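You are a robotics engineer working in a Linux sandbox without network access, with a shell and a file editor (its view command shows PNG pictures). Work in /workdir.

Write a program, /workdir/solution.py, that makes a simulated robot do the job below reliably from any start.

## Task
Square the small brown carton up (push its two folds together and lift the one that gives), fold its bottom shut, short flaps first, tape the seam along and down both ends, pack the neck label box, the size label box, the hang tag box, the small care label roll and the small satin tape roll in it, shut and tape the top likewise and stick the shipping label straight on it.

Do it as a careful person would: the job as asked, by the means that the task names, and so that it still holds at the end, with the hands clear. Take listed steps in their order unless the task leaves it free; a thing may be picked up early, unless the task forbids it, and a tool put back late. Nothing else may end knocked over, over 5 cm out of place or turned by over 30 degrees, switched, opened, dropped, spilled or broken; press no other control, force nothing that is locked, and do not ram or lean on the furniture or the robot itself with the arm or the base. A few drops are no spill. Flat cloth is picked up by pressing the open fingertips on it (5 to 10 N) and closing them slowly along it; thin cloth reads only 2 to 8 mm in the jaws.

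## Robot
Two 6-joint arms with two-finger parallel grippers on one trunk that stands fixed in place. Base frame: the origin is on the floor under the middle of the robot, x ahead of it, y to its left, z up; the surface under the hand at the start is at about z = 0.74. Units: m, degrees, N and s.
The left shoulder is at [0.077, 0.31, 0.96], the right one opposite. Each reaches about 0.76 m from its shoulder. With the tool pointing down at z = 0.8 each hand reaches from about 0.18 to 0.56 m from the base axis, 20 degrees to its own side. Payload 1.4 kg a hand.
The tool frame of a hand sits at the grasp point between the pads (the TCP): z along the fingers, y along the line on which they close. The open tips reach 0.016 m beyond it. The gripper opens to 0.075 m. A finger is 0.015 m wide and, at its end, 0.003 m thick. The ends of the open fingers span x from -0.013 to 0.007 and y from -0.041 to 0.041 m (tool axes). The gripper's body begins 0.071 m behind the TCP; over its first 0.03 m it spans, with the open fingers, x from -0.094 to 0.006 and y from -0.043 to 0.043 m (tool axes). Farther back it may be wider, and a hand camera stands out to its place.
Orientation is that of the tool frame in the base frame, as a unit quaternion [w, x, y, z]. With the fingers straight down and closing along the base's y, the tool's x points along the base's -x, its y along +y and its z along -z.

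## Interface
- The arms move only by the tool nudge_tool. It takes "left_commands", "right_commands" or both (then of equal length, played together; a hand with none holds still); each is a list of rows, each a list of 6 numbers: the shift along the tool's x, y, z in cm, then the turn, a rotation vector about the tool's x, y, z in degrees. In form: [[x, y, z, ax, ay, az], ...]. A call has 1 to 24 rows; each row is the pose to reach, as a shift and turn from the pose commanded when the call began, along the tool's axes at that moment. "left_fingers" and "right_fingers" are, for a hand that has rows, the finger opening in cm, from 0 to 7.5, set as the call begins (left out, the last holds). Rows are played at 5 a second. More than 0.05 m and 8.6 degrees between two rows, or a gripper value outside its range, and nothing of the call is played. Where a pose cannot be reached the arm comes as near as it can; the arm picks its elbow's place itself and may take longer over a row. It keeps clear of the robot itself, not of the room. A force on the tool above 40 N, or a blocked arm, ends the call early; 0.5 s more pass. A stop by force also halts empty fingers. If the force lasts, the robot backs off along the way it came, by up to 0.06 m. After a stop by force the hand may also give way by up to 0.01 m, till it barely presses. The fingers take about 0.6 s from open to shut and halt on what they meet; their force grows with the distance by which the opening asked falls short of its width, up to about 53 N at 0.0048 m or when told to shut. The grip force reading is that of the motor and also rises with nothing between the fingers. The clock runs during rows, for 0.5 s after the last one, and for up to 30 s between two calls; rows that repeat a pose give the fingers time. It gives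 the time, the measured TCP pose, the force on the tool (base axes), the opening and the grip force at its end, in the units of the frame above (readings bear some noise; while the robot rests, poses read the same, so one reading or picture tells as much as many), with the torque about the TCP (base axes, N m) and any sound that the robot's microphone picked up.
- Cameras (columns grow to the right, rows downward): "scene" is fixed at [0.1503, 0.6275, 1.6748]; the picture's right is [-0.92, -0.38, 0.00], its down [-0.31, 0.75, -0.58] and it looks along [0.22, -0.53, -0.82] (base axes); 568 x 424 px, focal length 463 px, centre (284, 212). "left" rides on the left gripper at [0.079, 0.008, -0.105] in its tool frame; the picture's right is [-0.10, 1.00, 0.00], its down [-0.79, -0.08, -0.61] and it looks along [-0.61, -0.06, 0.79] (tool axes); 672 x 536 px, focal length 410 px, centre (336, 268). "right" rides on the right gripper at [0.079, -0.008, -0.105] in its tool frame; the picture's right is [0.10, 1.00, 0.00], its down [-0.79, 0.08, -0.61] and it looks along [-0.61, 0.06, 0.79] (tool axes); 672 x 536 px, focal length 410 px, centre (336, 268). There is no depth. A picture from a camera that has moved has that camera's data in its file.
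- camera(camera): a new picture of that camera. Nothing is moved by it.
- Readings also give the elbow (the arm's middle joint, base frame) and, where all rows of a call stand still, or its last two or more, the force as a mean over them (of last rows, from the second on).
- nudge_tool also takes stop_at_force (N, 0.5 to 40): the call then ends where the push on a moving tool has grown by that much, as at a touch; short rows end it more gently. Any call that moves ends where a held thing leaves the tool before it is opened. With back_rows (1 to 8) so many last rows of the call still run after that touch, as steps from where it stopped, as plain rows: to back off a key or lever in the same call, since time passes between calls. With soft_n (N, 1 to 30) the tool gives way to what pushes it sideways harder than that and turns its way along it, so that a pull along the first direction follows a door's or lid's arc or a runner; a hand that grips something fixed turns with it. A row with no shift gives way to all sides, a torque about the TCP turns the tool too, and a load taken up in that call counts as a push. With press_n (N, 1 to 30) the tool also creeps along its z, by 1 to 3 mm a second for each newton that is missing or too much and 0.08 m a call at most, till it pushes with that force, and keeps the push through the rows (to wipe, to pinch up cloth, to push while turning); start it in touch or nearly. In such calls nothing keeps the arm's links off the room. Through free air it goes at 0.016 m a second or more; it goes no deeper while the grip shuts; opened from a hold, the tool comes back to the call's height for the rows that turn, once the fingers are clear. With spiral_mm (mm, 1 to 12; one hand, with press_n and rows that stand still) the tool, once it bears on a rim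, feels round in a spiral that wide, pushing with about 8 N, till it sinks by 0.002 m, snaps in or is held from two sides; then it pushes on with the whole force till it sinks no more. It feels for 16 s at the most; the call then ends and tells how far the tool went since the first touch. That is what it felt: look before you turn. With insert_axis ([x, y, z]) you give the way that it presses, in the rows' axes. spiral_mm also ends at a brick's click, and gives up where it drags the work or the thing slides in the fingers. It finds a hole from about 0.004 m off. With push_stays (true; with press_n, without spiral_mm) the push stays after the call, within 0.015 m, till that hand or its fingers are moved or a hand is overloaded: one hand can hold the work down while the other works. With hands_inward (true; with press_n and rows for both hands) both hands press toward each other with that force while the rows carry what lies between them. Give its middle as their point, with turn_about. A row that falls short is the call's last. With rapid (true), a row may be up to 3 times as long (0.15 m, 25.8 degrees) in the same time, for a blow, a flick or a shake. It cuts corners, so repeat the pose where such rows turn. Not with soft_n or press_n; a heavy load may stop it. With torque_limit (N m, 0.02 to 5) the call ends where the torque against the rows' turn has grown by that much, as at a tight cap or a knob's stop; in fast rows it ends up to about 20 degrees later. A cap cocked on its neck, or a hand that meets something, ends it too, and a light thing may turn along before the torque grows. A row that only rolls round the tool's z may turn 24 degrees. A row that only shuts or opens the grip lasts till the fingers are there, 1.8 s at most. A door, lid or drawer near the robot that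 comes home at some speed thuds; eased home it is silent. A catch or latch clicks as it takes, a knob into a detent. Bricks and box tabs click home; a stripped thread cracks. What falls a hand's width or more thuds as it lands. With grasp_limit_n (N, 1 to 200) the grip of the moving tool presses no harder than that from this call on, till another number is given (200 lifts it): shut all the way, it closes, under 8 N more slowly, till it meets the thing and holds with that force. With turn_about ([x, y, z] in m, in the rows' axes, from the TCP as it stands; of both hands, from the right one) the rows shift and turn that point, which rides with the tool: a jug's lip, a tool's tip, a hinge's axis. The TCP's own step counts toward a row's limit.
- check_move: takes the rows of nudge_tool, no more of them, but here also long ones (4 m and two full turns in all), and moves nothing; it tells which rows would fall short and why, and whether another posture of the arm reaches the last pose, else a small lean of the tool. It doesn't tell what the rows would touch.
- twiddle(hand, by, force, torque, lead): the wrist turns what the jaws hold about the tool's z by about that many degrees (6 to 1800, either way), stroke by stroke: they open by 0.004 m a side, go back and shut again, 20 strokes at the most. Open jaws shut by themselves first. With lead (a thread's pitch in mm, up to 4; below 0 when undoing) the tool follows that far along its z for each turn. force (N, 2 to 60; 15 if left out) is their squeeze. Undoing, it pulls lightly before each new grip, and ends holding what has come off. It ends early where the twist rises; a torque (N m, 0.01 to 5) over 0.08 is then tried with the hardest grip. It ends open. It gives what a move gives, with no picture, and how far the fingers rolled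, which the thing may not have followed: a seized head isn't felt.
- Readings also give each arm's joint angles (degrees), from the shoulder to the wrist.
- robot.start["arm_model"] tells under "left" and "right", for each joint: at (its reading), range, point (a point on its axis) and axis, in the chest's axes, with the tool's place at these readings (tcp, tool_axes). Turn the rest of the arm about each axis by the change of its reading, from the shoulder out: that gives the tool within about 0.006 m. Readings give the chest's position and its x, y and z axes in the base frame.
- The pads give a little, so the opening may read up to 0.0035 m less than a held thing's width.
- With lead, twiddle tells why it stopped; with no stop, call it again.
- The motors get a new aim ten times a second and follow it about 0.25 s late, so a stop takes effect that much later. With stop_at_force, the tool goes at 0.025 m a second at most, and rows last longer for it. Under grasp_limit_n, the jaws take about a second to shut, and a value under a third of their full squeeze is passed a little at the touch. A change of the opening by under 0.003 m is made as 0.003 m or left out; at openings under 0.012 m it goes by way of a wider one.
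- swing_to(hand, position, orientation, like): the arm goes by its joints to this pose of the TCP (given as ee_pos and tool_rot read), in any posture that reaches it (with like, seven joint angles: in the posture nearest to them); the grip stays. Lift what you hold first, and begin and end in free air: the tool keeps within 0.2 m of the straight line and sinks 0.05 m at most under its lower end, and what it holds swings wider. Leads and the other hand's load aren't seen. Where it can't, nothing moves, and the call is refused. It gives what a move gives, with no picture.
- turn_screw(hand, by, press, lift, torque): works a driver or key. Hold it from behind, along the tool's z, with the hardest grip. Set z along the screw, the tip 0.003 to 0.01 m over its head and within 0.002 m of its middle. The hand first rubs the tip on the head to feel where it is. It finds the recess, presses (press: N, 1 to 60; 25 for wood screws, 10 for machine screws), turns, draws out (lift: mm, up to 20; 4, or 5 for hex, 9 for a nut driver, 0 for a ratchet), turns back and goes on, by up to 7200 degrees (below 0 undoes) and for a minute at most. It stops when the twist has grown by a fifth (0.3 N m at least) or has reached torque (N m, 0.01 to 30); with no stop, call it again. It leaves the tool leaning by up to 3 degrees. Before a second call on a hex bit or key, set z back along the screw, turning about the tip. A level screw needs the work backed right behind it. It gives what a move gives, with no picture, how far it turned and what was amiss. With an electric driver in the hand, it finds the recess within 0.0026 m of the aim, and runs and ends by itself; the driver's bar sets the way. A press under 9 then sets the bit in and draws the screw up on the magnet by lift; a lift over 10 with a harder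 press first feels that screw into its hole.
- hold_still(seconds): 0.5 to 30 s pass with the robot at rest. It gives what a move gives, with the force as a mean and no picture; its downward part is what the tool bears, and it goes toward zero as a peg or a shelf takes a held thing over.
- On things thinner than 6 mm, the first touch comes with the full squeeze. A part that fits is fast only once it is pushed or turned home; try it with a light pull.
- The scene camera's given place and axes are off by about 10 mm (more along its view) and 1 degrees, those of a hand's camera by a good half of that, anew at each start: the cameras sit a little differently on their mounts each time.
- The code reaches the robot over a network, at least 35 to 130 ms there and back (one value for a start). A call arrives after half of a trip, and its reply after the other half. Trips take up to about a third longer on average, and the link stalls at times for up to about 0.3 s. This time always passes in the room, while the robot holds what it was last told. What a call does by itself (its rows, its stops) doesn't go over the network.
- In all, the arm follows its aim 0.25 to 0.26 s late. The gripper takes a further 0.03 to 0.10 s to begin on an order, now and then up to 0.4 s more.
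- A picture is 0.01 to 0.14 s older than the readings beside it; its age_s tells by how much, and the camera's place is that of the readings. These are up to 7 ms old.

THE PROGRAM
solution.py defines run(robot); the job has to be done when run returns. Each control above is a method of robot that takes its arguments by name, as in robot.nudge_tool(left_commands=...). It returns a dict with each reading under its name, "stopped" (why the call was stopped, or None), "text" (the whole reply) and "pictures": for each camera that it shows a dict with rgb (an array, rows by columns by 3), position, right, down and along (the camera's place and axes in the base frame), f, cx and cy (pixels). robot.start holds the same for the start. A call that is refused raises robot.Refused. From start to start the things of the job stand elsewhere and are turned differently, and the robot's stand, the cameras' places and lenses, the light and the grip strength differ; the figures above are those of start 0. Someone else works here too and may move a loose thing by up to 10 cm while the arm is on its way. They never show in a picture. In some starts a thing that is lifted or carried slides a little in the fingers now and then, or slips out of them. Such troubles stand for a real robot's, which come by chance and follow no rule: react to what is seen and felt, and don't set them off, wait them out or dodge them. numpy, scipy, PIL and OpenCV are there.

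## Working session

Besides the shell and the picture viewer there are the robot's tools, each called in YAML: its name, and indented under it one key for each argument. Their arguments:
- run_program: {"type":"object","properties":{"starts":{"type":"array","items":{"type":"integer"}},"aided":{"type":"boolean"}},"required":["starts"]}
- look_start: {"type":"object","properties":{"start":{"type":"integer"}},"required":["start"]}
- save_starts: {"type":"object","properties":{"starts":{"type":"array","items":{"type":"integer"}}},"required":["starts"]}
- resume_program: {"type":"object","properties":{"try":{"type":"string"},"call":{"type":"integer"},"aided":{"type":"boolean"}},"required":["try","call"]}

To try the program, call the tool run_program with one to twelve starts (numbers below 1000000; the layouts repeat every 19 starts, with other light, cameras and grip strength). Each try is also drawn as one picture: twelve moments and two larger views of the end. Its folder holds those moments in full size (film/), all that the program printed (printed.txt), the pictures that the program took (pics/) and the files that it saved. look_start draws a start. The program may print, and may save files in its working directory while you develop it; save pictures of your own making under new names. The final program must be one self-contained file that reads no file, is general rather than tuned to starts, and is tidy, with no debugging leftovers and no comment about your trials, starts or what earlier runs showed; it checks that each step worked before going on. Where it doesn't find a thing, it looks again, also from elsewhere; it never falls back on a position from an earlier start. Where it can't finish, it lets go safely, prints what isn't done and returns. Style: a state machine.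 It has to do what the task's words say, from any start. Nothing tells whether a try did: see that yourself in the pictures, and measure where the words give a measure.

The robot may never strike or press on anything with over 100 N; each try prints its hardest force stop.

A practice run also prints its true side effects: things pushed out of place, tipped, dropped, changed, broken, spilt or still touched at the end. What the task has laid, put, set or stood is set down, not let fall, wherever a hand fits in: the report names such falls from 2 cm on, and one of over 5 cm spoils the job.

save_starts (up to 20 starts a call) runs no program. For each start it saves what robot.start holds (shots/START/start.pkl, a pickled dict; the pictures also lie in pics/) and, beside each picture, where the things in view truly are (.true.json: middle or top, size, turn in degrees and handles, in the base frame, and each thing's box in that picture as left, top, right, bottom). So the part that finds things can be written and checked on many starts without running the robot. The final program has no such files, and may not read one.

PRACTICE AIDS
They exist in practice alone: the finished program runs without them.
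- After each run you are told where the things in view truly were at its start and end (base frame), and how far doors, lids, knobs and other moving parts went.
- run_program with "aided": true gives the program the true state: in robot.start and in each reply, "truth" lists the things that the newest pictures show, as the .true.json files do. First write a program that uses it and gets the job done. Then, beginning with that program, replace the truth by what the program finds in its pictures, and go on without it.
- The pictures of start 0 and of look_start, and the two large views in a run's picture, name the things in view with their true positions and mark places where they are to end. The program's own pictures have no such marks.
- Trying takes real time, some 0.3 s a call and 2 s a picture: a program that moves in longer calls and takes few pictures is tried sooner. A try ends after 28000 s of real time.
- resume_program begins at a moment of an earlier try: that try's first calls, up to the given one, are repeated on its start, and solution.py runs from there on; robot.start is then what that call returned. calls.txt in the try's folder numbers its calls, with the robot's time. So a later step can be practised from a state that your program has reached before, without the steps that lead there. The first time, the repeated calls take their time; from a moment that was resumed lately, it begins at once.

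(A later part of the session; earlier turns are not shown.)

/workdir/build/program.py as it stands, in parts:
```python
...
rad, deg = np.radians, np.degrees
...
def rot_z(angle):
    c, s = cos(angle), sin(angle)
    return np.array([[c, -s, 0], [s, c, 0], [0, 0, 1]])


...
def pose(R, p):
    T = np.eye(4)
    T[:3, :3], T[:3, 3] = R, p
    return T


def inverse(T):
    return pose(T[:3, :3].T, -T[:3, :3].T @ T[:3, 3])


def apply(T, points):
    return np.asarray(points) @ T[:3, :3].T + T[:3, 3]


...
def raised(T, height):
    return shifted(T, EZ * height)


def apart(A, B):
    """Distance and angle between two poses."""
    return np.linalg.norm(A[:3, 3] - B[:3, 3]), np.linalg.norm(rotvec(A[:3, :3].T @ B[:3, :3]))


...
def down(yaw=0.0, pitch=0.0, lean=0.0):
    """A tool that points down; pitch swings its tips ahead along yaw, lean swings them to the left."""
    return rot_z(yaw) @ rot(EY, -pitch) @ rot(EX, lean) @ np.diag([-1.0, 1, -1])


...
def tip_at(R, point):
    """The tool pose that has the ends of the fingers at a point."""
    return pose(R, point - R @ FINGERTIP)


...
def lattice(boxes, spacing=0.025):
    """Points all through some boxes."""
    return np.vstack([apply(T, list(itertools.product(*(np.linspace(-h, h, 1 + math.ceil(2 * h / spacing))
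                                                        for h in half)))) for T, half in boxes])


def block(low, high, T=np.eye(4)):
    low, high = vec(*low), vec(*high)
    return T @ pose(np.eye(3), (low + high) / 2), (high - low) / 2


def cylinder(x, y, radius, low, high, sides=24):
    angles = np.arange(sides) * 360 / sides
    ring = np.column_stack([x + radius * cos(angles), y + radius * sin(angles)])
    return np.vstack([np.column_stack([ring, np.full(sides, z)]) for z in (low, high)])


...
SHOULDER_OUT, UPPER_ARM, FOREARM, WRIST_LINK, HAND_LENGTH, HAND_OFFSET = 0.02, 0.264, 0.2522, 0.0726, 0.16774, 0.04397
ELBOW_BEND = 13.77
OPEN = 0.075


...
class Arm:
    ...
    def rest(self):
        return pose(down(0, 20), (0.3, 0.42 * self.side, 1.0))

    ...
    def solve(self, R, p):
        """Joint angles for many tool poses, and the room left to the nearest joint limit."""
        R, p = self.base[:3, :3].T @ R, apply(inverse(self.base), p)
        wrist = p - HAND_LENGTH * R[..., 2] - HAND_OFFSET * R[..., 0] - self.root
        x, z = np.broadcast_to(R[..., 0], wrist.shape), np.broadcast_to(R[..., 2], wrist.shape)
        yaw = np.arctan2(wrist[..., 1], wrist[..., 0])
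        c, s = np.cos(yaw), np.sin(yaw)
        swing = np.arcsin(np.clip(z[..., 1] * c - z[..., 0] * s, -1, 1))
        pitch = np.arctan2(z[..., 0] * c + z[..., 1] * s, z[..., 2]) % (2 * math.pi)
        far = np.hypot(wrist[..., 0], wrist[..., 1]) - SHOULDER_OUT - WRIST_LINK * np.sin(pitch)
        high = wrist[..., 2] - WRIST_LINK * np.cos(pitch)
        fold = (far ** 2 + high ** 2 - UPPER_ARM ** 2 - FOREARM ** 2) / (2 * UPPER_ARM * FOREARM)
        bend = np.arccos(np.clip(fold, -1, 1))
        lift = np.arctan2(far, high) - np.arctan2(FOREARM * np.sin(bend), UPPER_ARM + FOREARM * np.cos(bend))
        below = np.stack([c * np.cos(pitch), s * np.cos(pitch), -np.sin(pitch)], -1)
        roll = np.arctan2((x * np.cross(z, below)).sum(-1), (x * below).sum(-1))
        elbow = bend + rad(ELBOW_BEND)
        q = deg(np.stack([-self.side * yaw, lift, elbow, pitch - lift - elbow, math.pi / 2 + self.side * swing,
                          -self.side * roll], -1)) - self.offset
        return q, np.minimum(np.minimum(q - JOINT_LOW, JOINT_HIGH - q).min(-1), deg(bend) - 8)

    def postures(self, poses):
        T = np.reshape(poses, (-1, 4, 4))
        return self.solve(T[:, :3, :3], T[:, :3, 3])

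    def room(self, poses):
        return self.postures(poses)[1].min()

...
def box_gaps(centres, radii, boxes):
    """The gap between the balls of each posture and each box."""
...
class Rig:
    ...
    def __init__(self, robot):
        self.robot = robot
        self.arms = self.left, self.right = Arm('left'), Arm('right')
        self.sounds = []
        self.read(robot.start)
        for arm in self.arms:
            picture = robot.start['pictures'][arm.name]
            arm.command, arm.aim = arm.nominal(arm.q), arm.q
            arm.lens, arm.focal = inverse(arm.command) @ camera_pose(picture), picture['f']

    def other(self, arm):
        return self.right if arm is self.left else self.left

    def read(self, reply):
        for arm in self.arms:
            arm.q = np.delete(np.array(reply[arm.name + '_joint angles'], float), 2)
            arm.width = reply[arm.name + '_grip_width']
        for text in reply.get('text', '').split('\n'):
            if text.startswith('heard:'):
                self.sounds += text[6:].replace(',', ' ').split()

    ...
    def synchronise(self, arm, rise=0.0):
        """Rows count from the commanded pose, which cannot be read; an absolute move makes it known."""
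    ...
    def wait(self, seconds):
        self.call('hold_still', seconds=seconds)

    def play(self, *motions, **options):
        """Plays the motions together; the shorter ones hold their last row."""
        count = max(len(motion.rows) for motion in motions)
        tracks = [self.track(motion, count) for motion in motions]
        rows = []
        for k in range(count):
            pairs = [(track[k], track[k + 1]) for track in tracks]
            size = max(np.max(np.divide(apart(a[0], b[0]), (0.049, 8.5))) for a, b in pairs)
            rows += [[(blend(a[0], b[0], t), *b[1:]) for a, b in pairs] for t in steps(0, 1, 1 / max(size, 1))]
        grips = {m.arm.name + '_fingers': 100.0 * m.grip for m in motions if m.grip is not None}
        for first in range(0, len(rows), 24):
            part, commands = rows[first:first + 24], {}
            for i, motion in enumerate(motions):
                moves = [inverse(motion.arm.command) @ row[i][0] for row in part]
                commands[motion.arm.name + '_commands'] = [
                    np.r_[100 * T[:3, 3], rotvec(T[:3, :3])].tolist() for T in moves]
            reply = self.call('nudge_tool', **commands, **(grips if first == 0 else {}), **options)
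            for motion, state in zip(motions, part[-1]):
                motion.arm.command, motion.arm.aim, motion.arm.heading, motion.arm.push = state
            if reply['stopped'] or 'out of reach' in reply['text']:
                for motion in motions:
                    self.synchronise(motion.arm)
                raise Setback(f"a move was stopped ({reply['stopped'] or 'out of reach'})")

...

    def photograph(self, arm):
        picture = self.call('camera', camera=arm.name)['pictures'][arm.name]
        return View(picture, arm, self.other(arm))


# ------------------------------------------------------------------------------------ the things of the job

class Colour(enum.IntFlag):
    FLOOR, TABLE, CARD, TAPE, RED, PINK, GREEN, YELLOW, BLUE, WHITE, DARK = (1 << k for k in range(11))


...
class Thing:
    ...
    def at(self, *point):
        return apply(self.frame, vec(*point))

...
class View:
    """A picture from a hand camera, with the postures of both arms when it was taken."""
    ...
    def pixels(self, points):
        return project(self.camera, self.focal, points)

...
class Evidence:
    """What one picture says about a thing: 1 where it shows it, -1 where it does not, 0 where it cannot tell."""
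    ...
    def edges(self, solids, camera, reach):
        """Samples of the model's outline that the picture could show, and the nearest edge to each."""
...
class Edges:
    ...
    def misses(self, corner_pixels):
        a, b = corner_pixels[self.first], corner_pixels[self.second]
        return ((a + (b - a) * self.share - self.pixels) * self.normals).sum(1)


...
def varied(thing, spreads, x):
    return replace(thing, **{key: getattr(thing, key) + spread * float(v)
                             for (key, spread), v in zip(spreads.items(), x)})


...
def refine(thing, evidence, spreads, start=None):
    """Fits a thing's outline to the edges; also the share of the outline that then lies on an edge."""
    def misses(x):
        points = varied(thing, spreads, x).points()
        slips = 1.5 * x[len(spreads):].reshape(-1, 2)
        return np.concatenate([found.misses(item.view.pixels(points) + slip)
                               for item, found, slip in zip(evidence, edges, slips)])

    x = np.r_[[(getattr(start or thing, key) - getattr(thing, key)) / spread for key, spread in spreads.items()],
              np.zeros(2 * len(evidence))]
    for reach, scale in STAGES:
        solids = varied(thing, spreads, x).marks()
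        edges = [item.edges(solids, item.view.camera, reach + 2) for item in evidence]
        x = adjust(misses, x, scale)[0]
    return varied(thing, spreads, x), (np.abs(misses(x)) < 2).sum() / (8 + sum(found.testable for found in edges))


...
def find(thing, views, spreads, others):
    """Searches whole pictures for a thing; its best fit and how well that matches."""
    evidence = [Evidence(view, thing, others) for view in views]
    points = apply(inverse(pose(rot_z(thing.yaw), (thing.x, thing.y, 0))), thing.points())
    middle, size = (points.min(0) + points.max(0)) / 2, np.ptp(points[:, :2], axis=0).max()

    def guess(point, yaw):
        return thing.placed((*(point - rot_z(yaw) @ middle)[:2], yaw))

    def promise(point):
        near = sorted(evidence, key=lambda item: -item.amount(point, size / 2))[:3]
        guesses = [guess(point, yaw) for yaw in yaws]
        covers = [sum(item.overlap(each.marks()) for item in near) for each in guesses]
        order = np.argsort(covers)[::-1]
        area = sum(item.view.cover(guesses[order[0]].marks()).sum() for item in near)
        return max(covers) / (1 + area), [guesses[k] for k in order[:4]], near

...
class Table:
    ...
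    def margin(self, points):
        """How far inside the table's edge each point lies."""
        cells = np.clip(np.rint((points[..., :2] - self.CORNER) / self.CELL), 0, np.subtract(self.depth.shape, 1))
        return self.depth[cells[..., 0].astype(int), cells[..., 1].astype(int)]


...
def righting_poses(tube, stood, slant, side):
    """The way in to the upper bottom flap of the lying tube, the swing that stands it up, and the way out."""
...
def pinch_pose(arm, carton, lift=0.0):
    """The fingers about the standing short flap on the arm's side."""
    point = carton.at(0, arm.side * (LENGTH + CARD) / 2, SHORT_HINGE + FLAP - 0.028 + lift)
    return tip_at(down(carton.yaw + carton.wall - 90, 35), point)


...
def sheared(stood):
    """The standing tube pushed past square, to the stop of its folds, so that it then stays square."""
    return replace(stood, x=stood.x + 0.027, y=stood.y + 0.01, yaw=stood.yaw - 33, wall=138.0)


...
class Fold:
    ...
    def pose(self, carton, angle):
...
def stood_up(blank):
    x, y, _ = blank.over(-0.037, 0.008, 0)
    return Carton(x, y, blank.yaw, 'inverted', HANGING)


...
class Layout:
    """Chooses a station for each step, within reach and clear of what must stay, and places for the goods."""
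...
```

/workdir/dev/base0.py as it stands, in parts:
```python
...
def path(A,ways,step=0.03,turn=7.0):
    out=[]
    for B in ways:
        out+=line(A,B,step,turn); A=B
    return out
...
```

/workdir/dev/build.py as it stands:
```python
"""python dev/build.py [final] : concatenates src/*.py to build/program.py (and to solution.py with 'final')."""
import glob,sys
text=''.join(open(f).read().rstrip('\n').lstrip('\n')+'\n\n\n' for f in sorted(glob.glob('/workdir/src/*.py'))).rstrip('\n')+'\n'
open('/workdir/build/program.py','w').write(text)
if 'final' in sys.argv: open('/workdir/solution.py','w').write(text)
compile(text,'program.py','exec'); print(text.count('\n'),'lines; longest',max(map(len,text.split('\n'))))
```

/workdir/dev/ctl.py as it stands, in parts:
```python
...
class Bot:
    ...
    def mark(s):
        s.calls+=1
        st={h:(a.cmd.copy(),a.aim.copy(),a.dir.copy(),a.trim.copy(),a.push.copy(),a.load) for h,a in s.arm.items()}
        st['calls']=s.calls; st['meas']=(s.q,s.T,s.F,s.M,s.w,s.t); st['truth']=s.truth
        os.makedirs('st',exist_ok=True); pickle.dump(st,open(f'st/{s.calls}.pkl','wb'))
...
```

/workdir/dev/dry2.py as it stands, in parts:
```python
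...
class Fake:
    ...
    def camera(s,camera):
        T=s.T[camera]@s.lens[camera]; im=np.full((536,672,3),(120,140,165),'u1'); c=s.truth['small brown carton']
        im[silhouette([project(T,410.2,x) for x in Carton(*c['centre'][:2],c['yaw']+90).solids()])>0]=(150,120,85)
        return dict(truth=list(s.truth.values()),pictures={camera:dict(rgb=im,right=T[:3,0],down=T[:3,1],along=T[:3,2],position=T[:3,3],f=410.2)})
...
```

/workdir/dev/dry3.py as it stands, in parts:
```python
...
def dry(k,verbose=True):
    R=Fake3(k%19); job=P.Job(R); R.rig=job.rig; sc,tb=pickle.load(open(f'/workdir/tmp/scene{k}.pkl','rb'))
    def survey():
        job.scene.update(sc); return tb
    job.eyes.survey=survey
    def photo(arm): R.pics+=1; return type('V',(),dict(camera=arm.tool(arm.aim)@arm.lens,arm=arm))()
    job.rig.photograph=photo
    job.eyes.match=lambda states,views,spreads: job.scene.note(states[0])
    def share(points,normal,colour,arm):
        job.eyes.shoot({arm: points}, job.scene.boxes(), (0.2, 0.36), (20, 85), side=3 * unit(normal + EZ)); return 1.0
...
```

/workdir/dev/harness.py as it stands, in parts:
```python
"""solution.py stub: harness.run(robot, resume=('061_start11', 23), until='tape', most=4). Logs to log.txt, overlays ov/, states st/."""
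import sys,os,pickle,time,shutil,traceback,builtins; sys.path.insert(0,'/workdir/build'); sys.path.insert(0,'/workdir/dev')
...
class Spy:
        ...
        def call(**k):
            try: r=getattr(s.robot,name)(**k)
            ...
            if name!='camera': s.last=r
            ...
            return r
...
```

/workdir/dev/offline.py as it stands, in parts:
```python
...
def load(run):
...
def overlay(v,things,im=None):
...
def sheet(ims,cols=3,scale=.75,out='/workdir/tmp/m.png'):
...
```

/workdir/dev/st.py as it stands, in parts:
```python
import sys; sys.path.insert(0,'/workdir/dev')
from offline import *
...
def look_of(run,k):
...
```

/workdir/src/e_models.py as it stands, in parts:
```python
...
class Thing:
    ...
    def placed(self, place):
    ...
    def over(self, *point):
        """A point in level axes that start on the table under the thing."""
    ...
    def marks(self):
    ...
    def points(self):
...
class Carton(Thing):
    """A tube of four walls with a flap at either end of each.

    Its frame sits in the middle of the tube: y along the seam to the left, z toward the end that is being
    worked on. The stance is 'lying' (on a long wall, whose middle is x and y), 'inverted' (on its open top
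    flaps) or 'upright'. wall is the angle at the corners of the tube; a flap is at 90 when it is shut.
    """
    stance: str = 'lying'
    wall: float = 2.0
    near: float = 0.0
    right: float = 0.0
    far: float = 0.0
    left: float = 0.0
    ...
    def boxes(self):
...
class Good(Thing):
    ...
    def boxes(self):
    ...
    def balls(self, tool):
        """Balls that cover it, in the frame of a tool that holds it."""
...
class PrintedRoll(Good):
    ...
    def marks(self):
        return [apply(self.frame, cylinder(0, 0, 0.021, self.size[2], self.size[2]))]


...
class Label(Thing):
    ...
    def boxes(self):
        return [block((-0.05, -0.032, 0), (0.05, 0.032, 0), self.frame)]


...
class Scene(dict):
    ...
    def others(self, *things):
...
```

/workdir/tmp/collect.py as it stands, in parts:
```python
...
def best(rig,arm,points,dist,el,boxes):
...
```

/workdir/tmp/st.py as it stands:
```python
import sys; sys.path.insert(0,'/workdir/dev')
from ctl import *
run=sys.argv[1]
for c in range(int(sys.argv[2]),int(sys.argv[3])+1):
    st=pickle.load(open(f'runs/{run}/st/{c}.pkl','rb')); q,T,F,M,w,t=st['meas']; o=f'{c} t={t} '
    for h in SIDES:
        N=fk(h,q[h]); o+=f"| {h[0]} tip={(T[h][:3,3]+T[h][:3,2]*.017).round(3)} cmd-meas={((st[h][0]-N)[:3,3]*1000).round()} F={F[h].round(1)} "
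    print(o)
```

run_program:
  starts: [7]

```text
start 7: the program ran to its end; ended at 39 s after 35 calls; force stops 2, the hardest at 40 N; side effects: none; picture: runs/062_start7/film.png
truly, at the start (base frame, m): small brown carton middle [0.335, -0.004, 0.742], turned -87.0 degrees; neck label box middle [0.322, 0.181, 0.757], turned -19.0 degrees; small brown carton inside top [0.29, -0.006, 0.818], turned -87.0 degrees; size label box middle [0.365, 0.431, 0.755], turned -167.0 degrees; hang tag box middle [0.584, 0.002, 0.758], turned -90.0 degrees; small care label roll middle [0.416, 0.265, 0.756], turned -94.0 degrees; small satin tape roll middle [0.654, 0.303, 0.756], turned -13.0 degrees; shipping label middle [0.667, -0.318, 0.815], turned -88.0 degrees; small brown carton front bottom flap middle [0.246, -0.008, 0.742], turned to 0.0 degrees (shut 90.0, open 0.0); small brown carton left bottom flap middle [0.248, 0.027, 0.748], turned to 0.0 degrees (shut 90.0, open 0.0); small brown carton left wall middle [0.333, 0.032, 0.748], turned to 2.0 degrees (shut 90.0, open 0.0); small brown carton back bottom flap middle [0.254, -0.158, 0.751], turned to 0.0 degrees (shut 90.0, open 0.0); small brown carton back wall middle [0.343, -0.153, 0.751], turned to 178.0 degrees (shut 90.0, open 0.0); small brown carton left top flap middle [0.418, 0.036, 0.748], turned to 0.0 degrees (shut 90.0, open 0.0); small brown carton front top flap middle [0.423, 0.001, 0.742], turned to 0.0 degrees (shut 90.0, open 0.0); small brown carton back top flap middle [0.431, -0.148, 0.751], turned to 0.0 degrees (shut 90.0, open 0.0)
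truly, at the end (base frame, m): small brown carton middle [0.335, -0.004, 0.742], turned -87.0 degrees; neck label box middle [0.322, 0.181, 0.757], turned -19.0 degrees; small brown carton inside top [0.29, -0.006, 0.818], turned -87.0 degrees; size label box middle [0.365, 0.431, 0.755], turned -167.0 degrees; hang tag box middle [0.584, 0.002, 0.758], turned -90.0 degrees; small care label roll middle [0.416, 0.265, 0.756], turned -94.0 degrees; small satin tape roll middle [0.654, 0.303, 0.756], turned -13.0 degrees; shipping label middle [0.667, -0.318, 0.815], turned -88.0 degrees; small brown carton front bottom flap middle [0.246, -0.008, 0.742], turned to 0.0 degrees (shut 90.0, open 0.0); small brown carton left bottom flap middle [0.248, 0.027, 0.748], turned to 0.0 degrees (shut 90.0, open 0.0); small brown carton left wall middle [0.333, 0.032, 0.748], turned to 2.0 degrees (shut 90.0, open 0.0); small brown carton back bottom flap middle [0.254, -0.158, 0.751], turned to 0.0 degrees (shut 90.0, open 0.0); small brown carton back wall middle [0.343, -0.153, 0.751], turned to 178.0 degrees (shut 90.0, open 0.0); small brown carton left top flap middle [0.418, 0.036, 0.748], turned to 0.0 degrees (shut 90.0, open 0.0); small brown carton front top flap middle [0.423, 0.001, 0.742], turned to 0.0 degrees (shut 90.0, open 0.0); small brown carton back top flap middle [0.431, -0.148, 0.751], turned to 0.0 degrees (shut 90.0, open 0.0)
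truly, parts that move: small brown carton front bottom flap turns from 90 (shut) to 0 (open) degrees: 0 at the start, 0 to 0 on the way, 0 at the end; small brown carton left bottom flap turns from 90 (shut) to 0 (open) degrees: 0 at the start, 0 to 0 on the way, 0 at the end; small brown carton left wall turns from 90 (shut) to 0 (open) degrees: 2 at the start, 2 to 2 on the way, 2 at the end; small brown carton back bottom flap turns from 90 (shut) to 0 (open) degrees: 0 at the start, 0 to 0 on the way, 0 at the end; small brown carton back wall turns from 90 (shut) to 0 (open) degrees: 178 at the start, 178 to 178 on the way, 178 at the end; small brown carton left top flap turns from 90 (shut) to 0 (open) degrees: 0 at the start, 0 to 0 on the way, 0 at the end; small brown carton front top flap turns from 90 (shut) to 0 (open) degrees: 0 at the start, 0 to 0 on the way, 0 at the end; small brown carton back top flap turns from 90 (shut) to 0 (open) degrees: 0 at the start, 0 to 0 on the way, 0 at the end
```

```bash
cd /workdir && cut -c1-200 runs/062_start7/log.txt
```

```text
  2     5 bend 50 aim [-0.  49.5 63.8 56.7 90.   0. ] q-aim [-0.3  0.3  0.1 -0.5  0.   0.1] lag (1,2,-3) cmd-read (4,-1,-5) 1.1 [-13.  -1.  -1.]
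  3     6    wait aim [-0.  49.5 63.8 56.7 90.   0. ] q-aim [-0.3  0.3 -0.2 -0.5 -0.1 -0.1] lag (3,2,-2) cmd-read (3,-0,-7) 0.9 [-13.  -1.   0.]
  4     7    wait aim [-0.  49.5 63.8 56.7 90.   0. ] q-aim [-0.3  0.3 -0.2 -0.5 -0.1 -0.1] lag (3,2,-2) cmd-read (3,-0,-7) 0.9 [-12.  -1.  -1.]
  5     8 bend 35 aim [-0.  57.  48.8 64.2 90.   0. ] q-aim [-0.3  0.2  0.8 -1.  -0.1 -0.1] lag (0,2,-5) cmd-read (-3,-0,-4) 1.7 [-14.  -0.  -2.]
  6     9    wait aim [-0.  57.  48.8 64.2 90.   0. ] q-aim [-0.3  0.3  0.   0.4 -0.1 -0.1] lag (-3,2,-3) cmd-read (0,-0,-7) 1.2 [-16.   0.  -2.]
  7    10    wait aim [-0.  57.  48.8 64.2 90.   0. ] q-aim [-0.3  0.3  0.   0.4 -0.1 -0.1] lag (-3,2,-3) cmd-read (0,-0,-7) 1.2 [-15.  -1.  -2.]
  8    11 bend 28 aim [-0.  60.5 41.8 67.7 90.  -0. ] q-aim [-0.2 -0.2  1.6 -1.  -0.1 -0.1] lag (-2,2,-5) cmd-read (-0,1,-5) 1.4 [-16.   0.  -2.]
  9    12    wait aim [-0.  60.5 41.8 67.7 90.  -0. ] q-aim [-0.2 -0.1  1.1 -0.2 -0.1 -0.1] lag (-4,1,-4) cmd-read (1,1,-6) 1.1 [-15.   0.  -2.]
 10    13    wait aim [-0.  60.5 41.8 67.7 90.  -0. ] q-aim [-0.2 -0.1  1.  -0.2 -0.1 -0.1] lag (-3,1,-4) cmd-read (1,1,-6) 1.2 [-15.  -2.  -2.]
 11    14 bend 22 aim [-0.  63.5 35.8 70.7 90.  -0. ] q-aim [-0.3  0.1  0.2 -1.  -0.1 -0.1] lag (4,2,-2) cmd-read (-6,-0,-8) 2.4 [-15.   0.  -2.]
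 12    15    wait aim [-0.  63.5 35.8 70.7 90.  -0. ] q-aim [-0.3  0.6 -0.3  0.4 -0.1 -0.1] lag (-2,2,-4) cmd-read (-1,-0,-6) 1.2 [-14.  -0.  -2.]
 13    16    wait aim [-0.  63.5 35.8 70.7 90.  -0. ] q-aim [-0.3  0.6 -0.3  0.4 -0.1 -0.1] lag (-2,2,-4) cmd-read (-1,-0,-6) 1.2 [-15.  -0.  -1.]
 14    16 bend 16 aim [-0.  66.5 29.8 73.7 90.  -0. ] q-aim [-0.3 -0.2  0.4 -1.  -0.2 -0.1] lag (3,2,-0) cmd-read (-6,-0,-11) 2.5 [-15.  -1.  -1.]
 15    18    wait aim [-0.  66.5 29.8 73.7 90.  -0. ] q-aim [-0.3  0.5 -0.3 -0.7 -0.2 -0.1] lag (3,2,-3) cmd-read (-6,-0,-8) 2.2 [-14.  -1.  -2.]
 16    19    wait aim [-0.  66.5 29.8 73.7 90.  -0. ] q-aim [-0.3  0.5 -0.3 -0.7 -0.2 -0.1] lag (3,2,-3) cmd-read (-6,-0,-8) 2.2 [-13.  -1.  -2.]
 17    20   TEXT stopped in row 1 (left hand): the force on the tool passed its limit at 40 N (the readings are from after the stop); the commanded pose is now the measured one
 18    21 a move was stopped (stopped in row 1 (left hand): the force on the tool passed its limit at 40 N (the readings are from after the stop); the commanded pose is now the measured one)
 19    23 bend 50 aim [-0.  59.9 63.8  6.3 90.  -0. ] q-aim [ 0.1  0.5 -1.6  2.  -0.2  0.2] lag (-0,-2,-0) cmd-read (-6,-3,-23) 1.0 [1. 1. 4.]
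 20    24    wait aim [-0.  59.9 63.8  6.3 90.  -0. ] q-aim [ 0.1  0.6 -1.2  0.6 -0.2  0.2] lag (2,-2,-0) cmd-read (-9,-3,-23) 1.8 [-0.  1.  4.]
 21    25    wait aim [-0.  59.9 63.8  6.3 90.  -0. ] q-aim [ 0.1  0.7 -1.1  0.6 -0.2  0.2] lag (1,-2,-2) cmd-read (-8,-3,-22) 1.7 [1. 1. 4.]
 22    26 bend 35 aim [-0.  67.3 48.8 13.9 90.  -0. ] q-aim [ 0.2  0.3  0.5 -0.3 -0.2  0.2] lag (-2,-3,-6) cmd-read (-2,-2,-11) 1.4 [-20.   1.   1.]
 23    27    wait aim [-0.  67.3 48.8 13.9 90.  -0. ] q-aim [ 0.2  0.5 -0.5  0.5 -0.2  0.2] lag (-1,-3,-3) cmd-read (-3,-2,-13) 1.4 [-18.   0.   3.]
 24    28    wait aim [-0.  67.3 48.8 13.9 90.  -0. ] q-aim [ 0.2  0.5 -0.5  0.5 -0.2  0.2] lag (-1,-3,-3) cmd-read (-3,-2,-13) 1.4 [-16.   1.   2.]
 25    29 bend 28 aim [-0.  70.8 41.8 17.4 90.  -0. ] q-aim [ 0.2  0.8 -0.8 -0.4 -0.2  0.2] lag (3,-3,-2) cmd-read (-7,-3,-15) 2.3 [-17.   0.   1.]
 26    30    wait aim [-0.  70.8 41.8 17.4 90.  -0. ] q-aim [ 0.2  1.2 -1.4  1.1 -0.2  0.2] lag (-1,-3,-7) cmd-read (-3,-3,-10) 1.1 [-17.  -0.   2.]
 27    31    wait aim [-0.  70.8 41.8 17.4 90.  -0. ] q-aim [ 0.2  1.2 -1.4  1.1 -0.2  0.2] lag (-1,-3,-7) cmd-read (-3,-3,-10) 1.1 [-16.   0.   1.]
 28    32 bend 22 aim [-0.  73.8 35.8 20.5 90.  -0. ] q-aim [ 0.2  0.1  1.1 -0.7 -0.2  0.2] lag (-3,-3,-8) cmd-read (-2,-3,-10) 1.4 [-18.   1.   1.]
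 29    33    wait aim [-0.  73.8 35.8 20.5 90.  -0. ] q-aim [ 0.2  0.2  0.6 -0.1 -0.2  0.2] lag (-3,-3,-7) cmd-read (-2,-3,-11) 1.2 [-18.   0.   2.]
 30    34    wait aim [-0.  73.8 35.8 20.5 90.  -0. ] q-aim [ 0.2  0.2  0.6 -0.1 -0.2  0.2] lag (-3,-3,-7) cmd-read (-2,-3,-11) 1.2 [-17.   0.   1.]
 31    35 bend 16 aim [-0.  76.7 29.8 23.5 90.  -0. ] q-aim [ 0.2 -0.   0.  -1.2 -0.2  0.2] lag (4,-3,4) cmd-read (-9,-3,-21) 3.2 [-17.   0.   0.]
 32    36    wait aim [-0.  76.7 29.8 23.5 90.  -0. ] q-aim [ 0.2  0.8 -0.5  0.5 -0.2  0.2] lag (-2,-3,-7) cmd-read (-3,-3,-11) 1.2 [-15.   1.   1.]
 33    37    wait aim [-0.  76.7 29.8 23.5 90.  -0. ] q-aim [ 0.2  0.8 -0.5  0.5 -0.2  0.2] lag (-2,-3,-7) cmd-read (-3,-3,-11) 1.2 [-15.   0.   1.]
 34    39   TEXT stopped in row 1 (left hand): the force on the tool passed its limit at 40 N (the readings are from after the stop); the commanded pose is now the measured one
 35    39 a move was stopped (stopped in row 1 (left hand): the force on the tool passed its limit at 40 N (the readings are from after the stop); the commanded pose is now the measured one)
```

```bash
cd /workdir && python - <<'E'
import sys; sys.path.insert(0,'/workdir/dev')
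from st import *
ims=[]
for run,k in (('061_start11',3),('061_start11',4),('061_start7',3)):
    th,r,vs,sc,j=look_of(run,k); v=vs[0]; ev=[Evidence(v,r[0])]
    f,q=refine(r[0],ev,dict(x=.01,y=.01,yaw=5,z=.01)); print(r[1],q,f)
    c=v.pixels(f.points()).mean(0); M=np.array([[2,0,220-c[0]*2],[0,2,210-c[1]*2]])
    ims.append(cv2.warpAffine(overlay(v,[r[0]]),M,(440,420)))
    e=ev[0].edges(r[0].marks(),v.camera,5); print(e.testable,len(e.first),e.misses(v.pixels(r[0].points())).round(1))
for run,k in (('061_start11',13),('061_start11',15)):
    th,r,vs,sc,j=look_of(run,k); v=vs[0]; ev=[Evidence(v,r[0])]
    e=ev[0].edges(r[0].marks(),v.camera,8); m=e.misses(v.pixels(r[0].points())); print(e.testable,len(m),m.mean()*math.dist(v.camera[:3,3],r[0].at(0,0,.03))/410*1000)
sheet(ims,3,1)
E
```

```text
0.5 0.7333333333333333 Label(x=np.float64(0.5948948165498409), y=np.float64(-0.4121674155256349), yaw=-12.847030067022104, z=0.8221829204354267)
80 64 [ 0.2  0.3  0.2  0.2  0.3  0.3  0.3  0.4  0.3  0.4  0.3  0.4  0.3  0.5  0.4  0.4  0.5 -1.7 -1.9 -3.3 -3.  -3.1 -2.8 -2.9 -4.3 -4.3 -4.2 -4.3 -4.3 -4.2 -4.4 -4.4 -4.4 -4.4 -4.4 -4.2 -4.6 -4.5 -4.4  0.4  0.5  0.5  0.5
  0.5  0.5  0.5  0.6  0.5  0.6  0.6  0.6  0.6  0.6  0.5  0.6  0.8  0.8  0.4  0.3  0.3  0.2  0.3  0.4  0.3]
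0.5818181818181818 0.6727272727272727 Label(x=np.float64(0.5936424509824496), y=np.float64(-0.4046939120643382), yaw=-13.399544241430343, z=0.8251847857574931)
47 39 [ 0.4  0.2  0.2  0.   0.1  0.   0.   0.2 -0.  -0.  -1.3 -2.4 -2.2 -2.2 -1.4 -1.1 -2.2 -2.3 -2.2 -2.3 -2.2 -2.3 -2.3 -2.3 -2.4 -0.4 -0.2 -0.3 -0.3 -0.3 -0.3 -0.3 -0.3 -0.4 -0.3 -0.3 -0.1  0.1  0. ]
0.5857142857142857 0.84 Label(x=np.float64(0.6594622846614809), y=np.float64(-0.3128843137331824), yaw=3.59824080287225, z=0.8252280061748632)
64 61 [-0.4 -0.5 -0.6 -0.7 -0.8 -0.9 -1.1 -1.1 -1.3 -1.3 -1.4 -1.  -1.3 -2.  -2.1  0.3 -2.4  1.1  1.4  0.4  0.7  1.   1.   0.6  0.8  0.5  0.5  0.2  0.2  0.   0.2 -0.2 -0.3 -0.5 -0.6 -0.8 -1.1 -1.3 -1.3 -1.4 -1.5 -1.8 -1.7
 -2.  -1.9 -2.2 -2.2 -2.4 -4.5 -4.7 -4.7 -4.8 -4.8 -5.  -4.9 -4.9 -5.  -5.1 -5.2 -5.4 -5.3]
51 51 -1.4381837190280669
48 48 -1.6979237150337476
```

View /workdir/tmp/m.png

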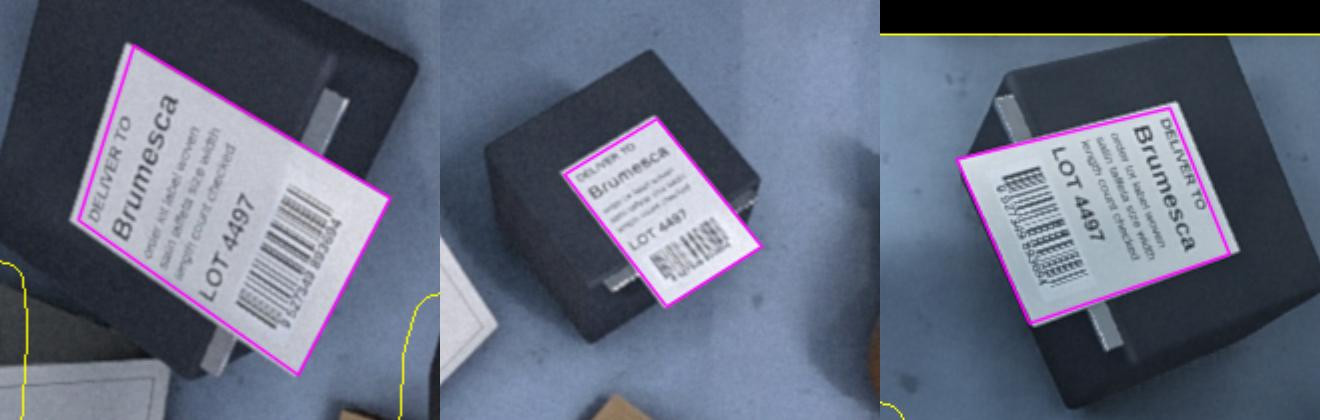

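```bash
cd /workdir && cat > dev/ed.py <<'E'
def sub(f,*pairs):
    import glob
    p=glob.glob(f'/workdir/src/{f}_*.py')[0]; s=open(p).read()
    for a,b in zip(pairs[::2],pairs[1::2]):
        assert s.count(a)==1,(s.count(a),a); s=s.replace(a,b)
    open(p,'w').write(s)
def between(f,a,b,new):
    import glob
    p=glob.glob(f'/workdir/src/{f}_*.py')[0]; s=open(p).read(); assert s.count(a)==1,(s.count(a),a)
    i=s.index(a); j=s.index(b,i+1) if b else len(s); open(p,'w').write(s[:i]+new+s[j:])
E
python - <<'E'
import sys; sys.path.insert(0,'/workdir/dev')
from ed import *
sub('b',"deg(bend) - 8)","deg(bend) - LEAST_BEND)","ELBOW_BEND = 13.77\n","ELBOW_BEND = 13.77\nLEAST_BEND = 18  # with a straighter elbow the joints' friction reads as a great force on the tool\n")
sub('d',"""                for motion in motions:
                    self.synchronise(motion.arm)
""","""                for arm in self.arms:
                    self.synchronise(arm)
""")
between('d',"    def photograph(",None,'''    def photograph(self, arm):
        """A picture is older than its readings, so it counts only once the arm has come to rest."""
        for _ in range(4):
            picture = self.call('camera', camera=arm.name)['pictures'][arm.name]
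            view = View(picture, arm, self.other(arm))
            if np.all(np.less(apart(view.lens, arm.lens), (0.002, 0.35))):
                break
            self.wait(0.5)
        return view
''')
sub('e',"cylinder(0, 0, 0.021,","cylinder(0, 0, 0.0222,","block((-0.05, -0.032, 0), (0.05, 0.032, 0), self.frame)","block((-0.0513, -0.033, 0), (0.0513, 0.033, 0), self.frame)")
sub('g',"""    return varied(thing, spreads, x), (np.abs(misses(x)) < 2).sum() / (8 + sum(found.testable for found in edges))
""","""    ranges = [math.dist(item.view.camera[:3, 3], thing.at(0, 0, 0)) for item in evidence]
    tolerance = np.repeat(np.maximum(2, 0.7 / np.array(ranges)), [len(found.first) for found in edges])
    matched = (np.abs(misses(x)) < tolerance).sum()
    return varied(thing, spreads, x), matched / (8 + sum(found.testable for found in edges))
""")
between('h',"    points = apply(inverse(pose(rot_z(thing.yaw)","    def promise(",'''    marks = [apply(inverse(pose(rot_z(thing.yaw), (thing.x, thing.y, 0))), mark) for mark in thing.marks()]
    points = np.vstack(marks)
    middle, size = (points.min(0) + points.max(0)) / 2, np.ptp(points[:, :2], axis=0).max()
    parts = [mark.mean(0) for mark in marks] if len(marks) < 3 else [middle]

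    def guess(point, yaw, part=middle):
        return thing.placed((*(point - rot_z(yaw) @ part)[:2], yaw))

''')
sub('h',"guesses = [guess(point, yaw) for yaw in yaws]","guesses = [guess(point, yaw, part) for yaw in yaws for part in parts]")
E
python dev/build.py; python tmp/t4.py 1 5 6 8 11 | grep -E "gun|ship|care"; python - <<'E'
import sys; sys.path.insert(0,'/workdir/dev')
from st import *
for run,k in (('061_start3',2),('061_start11',13),('061_start11',15),('061_start11',3)):
    th,r,vs,sc,j=look_of(run,k); f,q=find(th,vs,{},sc.others(th)); print(f.name,f.place,q)
E
```

```text
2433 lines; longest 123
1 tape gun 0.85 [  -8.29 -615.1   -65.73] None 0.5
1 shipping label 0.76 [ 198.23 -528.12  -65.75] ([0.194, -0.531], -156.0) 0.8
1 care label roll 0.8 [ 562.57 -105.53    0.  ] ([0.555, -0.107], -15.0) 1.6
5 tape gun 0.75 [ 482.71 -608.98  -12.79] ([0.489, -0.601], -10.0) 0.7
5 shipping label 0.84 [ 625.91 -416.2   -27.94] ([0.627, -0.404], -117.0) 0.9
5 care label roll 0.74 [403.8   84.52   0.  ] ([0.397, 0.094], -67.0) 1.9
6 tape gun 0.86 [ 332.21 -422.56   -8.98] ([0.321, -0.42], -8.0) 0.4
6 shipping label 0.63 [ 514.59 -225.93   -1.97] ([0.502, -0.223], -92.0) 0.9
6 care label roll 0.88 [403.86 334.45   0.  ] ([0.389, 0.331], -14.0) 1.7
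8 tape gun 0.66 [ 579.68 -509.88    5.93] ([0.575, -0.51], 8.0) 0.8
8 shipping label 0.91 [ 793.31 -368.88   -2.33] ([0.786, -0.368], -92.0) 1.1
8 care label roll 0.89 [534.46 103.35   0.  ] ([0.528, 0.102], 179.0) 1.8
11 tape gun 0.8 [ 379.13 -491.23  -11.78] ([0.382, -0.491], -11.0) 0.5
11 shipping label 0.8 [ 597.77 -409.18  -13.24] ([0.599, -0.407], -103.0) 0.7
11 care label roll 0.89 [389.23 279.37   0.  ] ([0.385, 0.277], 178.0) 1.4
tape gun [ 0.43 -0.48  1.97] 0.8872180451127819
care label roll [ 0.39  0.28 -3.98] 0.8688524590163934
care label roll [ 0.39  0.28 -3.98] 0.8571428571428571
shipping label [  0.6   -0.41 -12.88] 0.7555555555555555
```

```bash
cd /workdir && cat > dev/lay.py <<'E'
import sys; sys.path.insert(0,'/workdir/dev')
from st import *
def layout(k,plan=True):
    sc,tb=pickle.load(open(f'/workdir/tmp/scene{k}.pkl','rb'))
    class R: start=pickle.load(open(f'/workdir/shots/{k%19}/start.pkl','rb'))
    rig=Rig(R); return Layout(rig,sc,tb)
def report(L,script,c,boxes):
    cs,rs=script(c); pts=lattice([b for x in cs for b in x.boxes()],.04)
    print('  ',script.__name__,c.stance[:3],(c.place*(1000,1000,1)).round(),'gap',round(1000*gap(pts,TRUNK+boxes)),'table',round(1000*L.table.margin(np.array([x.over(0,0,0) for x in cs])).min()),
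      ' '.join(f'{r.arm.name[0]}{r.arm.room(r.poses):.0f}/{1000*box_gaps(*r.arm.balls(r.arm.postures(r.poses)[0],r.width,r.held),TRUNK+boxes).min():.0f}' for r in rs))
def reports(L):
    after=L.fixed+L.parked.boxes()
    report(L,L.erecting,L.blank,L.before); report(L,L.closing,L.bottom,after); report(L,L.turning,L.spit,after); report(L,L.closing,L.top,after)
E
python - <<'E'
import sys; sys.path.insert(0,'/workdir/dev')
from lay import *
L=layout(11); reports(L)
for x in (.39,.41,.43):
  for yaw in (-8,0,8): report(L,L.erecting,Carton(x,0,yaw),[])
for x,y,yaw in ((.41,.017,46),(.41,-.02,43),(.42,-.04,43),(.39,-.02,43),(.41,-.02,35),(.41,-.02,50)):
  for st in ('inverted','upright'): report(L,L.closing,Carton(x,y,yaw,st,90),[])
for x in (.33,.36,.39,.42): report(L,L.turning,Carton(x,.01,0,'inverted',90),[])
E
```

```text
   erecting lyi [430.   0.   8.] gap 57 table 220 l38/130 r19/70 r6/69 l31/167 r9/169
   closing inv [410.   0.  35.] gap 108 table 240 l8/158 r39/171 r23/145 r20/148 l8/136 l9/143 r15/154 r38/69 l41/124 r27/148
   turning inv [390.  10.   0.] gap 145 table 220 l8/95 r11/41 l54/100 r52/100 l29/127 l40/130 r52/172
   closing upr [430. -20.  43.] gap 82 table 260 l14/102 r51/163 r20/145 r22/128 l17/105 l29/136 r19/135 r20/27 r23/113
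   erecting lyi [390.   0.  -8.] gap 64 table 180 l36/125 r36/88 r11/-4 l38/171 r-7/158
   erecting lyi [390.   0.   0.] gap 78 table 180 l36/120 r32/121 r1/5 l36/165 r1/158
   erecting lyi [390.   0.   8.] gap 78 table 180 l38/90 r26/141 r-2/36 l31/161 r9/160
   erecting lyi [410.   0.  -8.] gap 84 table 200 l36/119 r34/108 r11/8 l38/169 r-7/158
   erecting lyi [410.   0.   0.] gap 98 table 200 l36/131 r29/141 r2/15 l36/170 r1/160
   erecting lyi [410.   0.   8.] gap 97 table 200 l38/110 r23/135 r2/51 l31/165 r9/165
   erecting lyi [430.   0.  -8.] gap 104 table 220 l36/113 r32/128 r10/21 l37/166 r-7/161
   erecting lyi [430.   0.   0.] gap 118 table 220 l36/126 r26/139 r-0/27 l35/167 r1/165
   erecting lyi [430.   0.   8.] gap 117 table 220 l38/130 r19/129 r6/69 l31/167 r9/169
   closing inv [410.  17.  46.] gap 109 table 240 l-2/158 r34/164 r22/147 r9/135 l17/124 l22/156 r3/140 r37/44 l42/120 r7/131
   closing upr [410.  17.  46.] gap 109 table 240 l16/91 r51/163 r22/141 r23/127 l17/81 l36/148 r19/136 r23/12 r23/123
   closing inv [410. -20.  43.] gap 111 table 240 l-4/158 r36/169 r21/155 r13/144 l18/127 l20/150 r7/148 r35/46 l41/122 r23/145
   closing upr [410. -20.  43.] gap 111 table 240 l14/90 r53/167 r21/148 r27/135 l18/85 l34/142 r23/143 r20/14 r23/130
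   closing inv [420. -40.  43.] gap 121 table 250 l-7/162 r35/168 r18/157 r11/143 l20/134 l18/145 r5/145 r33/54 l41/130 r22/144
   closing upr [420. -40.  43.] gap 121 table 250 l11/96 r52/166 r18/151 r24/134 l20/95 l32/137 r21/140 r17/20 r22/126
   closing inv [390. -20.  43.] gap 91 table 220 l-4/152 r38/172 r23/158 r17/150 l20/114 l24/156 r11/154 r35/29 l42/103 r32/152
   closing upr [390. -20.  43.] gap 91 table 220 l13/81 r55/170 r23/151 r30/136 l20/66 l33/134 r26/149 r20/9 r23/138
   closing inv [410. -20.  35.] gap 116 table 240 l5/158 r39/172 r27/151 r22/151 l10/136 l9/140 r15/157 r38/68 l41/125 r31/151
   closing upr [410. -20.  35.] gap 116 table 240 l23/90 r56/170 r30/144 r23/142 l10/98 l23/133 r31/151 r27/21 r25/143
   closing inv [410. -20.  50.] gap 108 table 240 l-12/159 r32/165 r14/158 r5/137 l25/121 l26/157 r-0/136 r31/36 l42/117 r15/138
   closing upr [410. -20.  50.] gap 108 table 240 l6/92 r50/164 r14/151 r18/129 l25/77 l26/149 r16/132 r14/11 r13/113
   turning inv [330.  10.   0.] gap 85 table 160 l6/35 r5/35 l45/74 r48/74 l35/105 l38/81 r49/168
   turning inv [360.  10.   0.] gap 115 table 190 l8/65 r10/65 l50/84 r51/84 l32/135 l39/108 r50/175
   turning inv [390.  10.   0.] gap 145 table 220 l8/95 r11/95 l54/100 r52/100 l29/127 l40/130 r52/172
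   turning inv [420.  10.   0.] gap 175 table 250 l9/125 r11/125 l54/121 r53/121 l24/117 l40/143 r51/168
```

```bash
cd /workdir && python - <<'E'
import sys; sys.path.insert(0,'/workdir/dev')
from lay import *
R=Arm('right'); Lf=Arm('left')
t=Carton(.41,0,0,wall=53.); st=stood_up(t)
Q,room=R.postures(sum(righting_poses(t,st,30,-1),[])); print(np.c_[Q,room].round())
for arm in (Lf,R):
  for c in (st,replace(st,yaw=-5,wall=90.),sheared(st),Carton(.41,-.02,43,'inverted',90),Carton(.39,.01,0,'upright',90)):
    out=[]
    for p in (15,25,35,45,55,65):
        pt=c.at(0,arm.side*(LENGTH+CARD)/2,SHORT_HINGE+FLAP-.028); T=tip_at(down(c.yaw+c.wall-90,p),pt); out.append(arm.room([T,raised(T,.045)]))
    print(arm.name,c.place,c.wall,np.round(out),arm.postures(pinch_pose(arm,c,.045))[0].round())
for x in (.37,.39,.41,.43,.45):
  for y in (-.04,0,.04):
    row=[]
    for yaw in (-8,0,8):
        t=Carton(x,y,yaw,wall=53.); st=stood_up(t); best=[]
        for slant in (20,25,30,35,40,45,50):
            e,s,_=righting_poses(t,st,slant,-1); best.append((min(R.room(e+s),1000*box_gaps(*R.balls(R.postures(e)[0],.06),TRUNK).min()/2),slant))
        row.append('%3.0f@%d'%max(best))
    print(x,y,*row)
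E
```

```text
[[ 74. -29. 166. -11. 123. -49.   9.]
 [ 65. -14. 173. -35. 115. -55.   2.]
 [ 56.  -6. 168. -41. 108. -60.   7.]
 [ 56. -21. 162. -20. 108. -60.  13.]
 [ 50. -25. 141.  10. 100. -58.  34.]
 [ 39.  -7. 109.  37.  83. -57.  51.]
 [ 31.  20.  74.  62.  69. -57.  26.]
 [ 28.  33.  58.  76.  62. -58.  12.]
 [ 28.  32.  65.  70.  62. -58.  18.]
 [ 26.  33.  53.  83.  62. -61.   5.]]
left [0.37 0.01 0.  ] 44 [14. 27. 40. 51. 39. 28.] [[ 26.  -3. 102.  48.  79. -16.]]
left [ 0.37  0.01 -5.  ] 90.0 [12. 25. 38. 51. 44. 33.] [[ 35.  -0.  99.  50. 106.  25.]]
left [  0.4    0.02 -33.  ] 138.0 [-4. 14. 28. 41. 47. 39.] [[ 32.  21.  74.  60. 115.  41.]]
left [ 0.41 -0.02 43.  ] 90 [ -2.  -2.  -4.  -7. -13. -22.] [[ 52.  22.  70.  92. 125.  96.]]
left [0.39 0.01 0.  ] 90 [29. 41. 54. 44. 34. 25.] [[ 34.   3. 113.  34. 109.  29.]]
right [0.37 0.01 0.  ] 44 [ -0.   1.   1.  -0.  -4. -11.] [[ 43.  21.  72.  87. 125.  89.]]
right [ 0.37  0.01 -5.  ] 90.0 [11. 22. 32. 43. 46. 37.] [[ 41.   2.  96.  56. 114.  40.]]
right [  0.4    0.02 -33.  ] 138.0 [13. 26. 38. 51. 41. 31.] [[ 44.  -3. 101.  50. 106.  25.]]
right [ 0.41 -0.02 43.  ] 90 [-18.  17.  36.  53.  62.  50.] [[ 22.  21.  74.  52.  78. -18.]]
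right [0.39 0.01 0.  ] 90 [28. 40. 52. 47. 38. 29.] [[ 37.   5. 110.  36. 110.  32.]]
0.37 -0.04  -5@20  -3@20  -4@20
0.37 0  -5@20  -3@20  -1@20
0.37 0.04  -5@20  -3@20  -0@30
0.39 -0.04  -3@20  -1@20  -4@20
0.39 0  -3@20  -0@30  -1@25
0.39 0.04  -3@20   0@35   3@30
0.41 -0.04   2@20   3@20  -3@20
0.41 0   2@20   5@25  -2@30
0.41 0.04   2@25   5@35   2@35
0.43 -0.04   8@25   0@25  -2@50
0.43 0   9@25   4@30  -1@35
0.43 0.04   8@30   8@35   2@40
0.45 -0.04   5@25  -0@30   2@50
0.45 0  11@30   3@35   2@50
0.45 0.04  15@35   7@40   5@50
```

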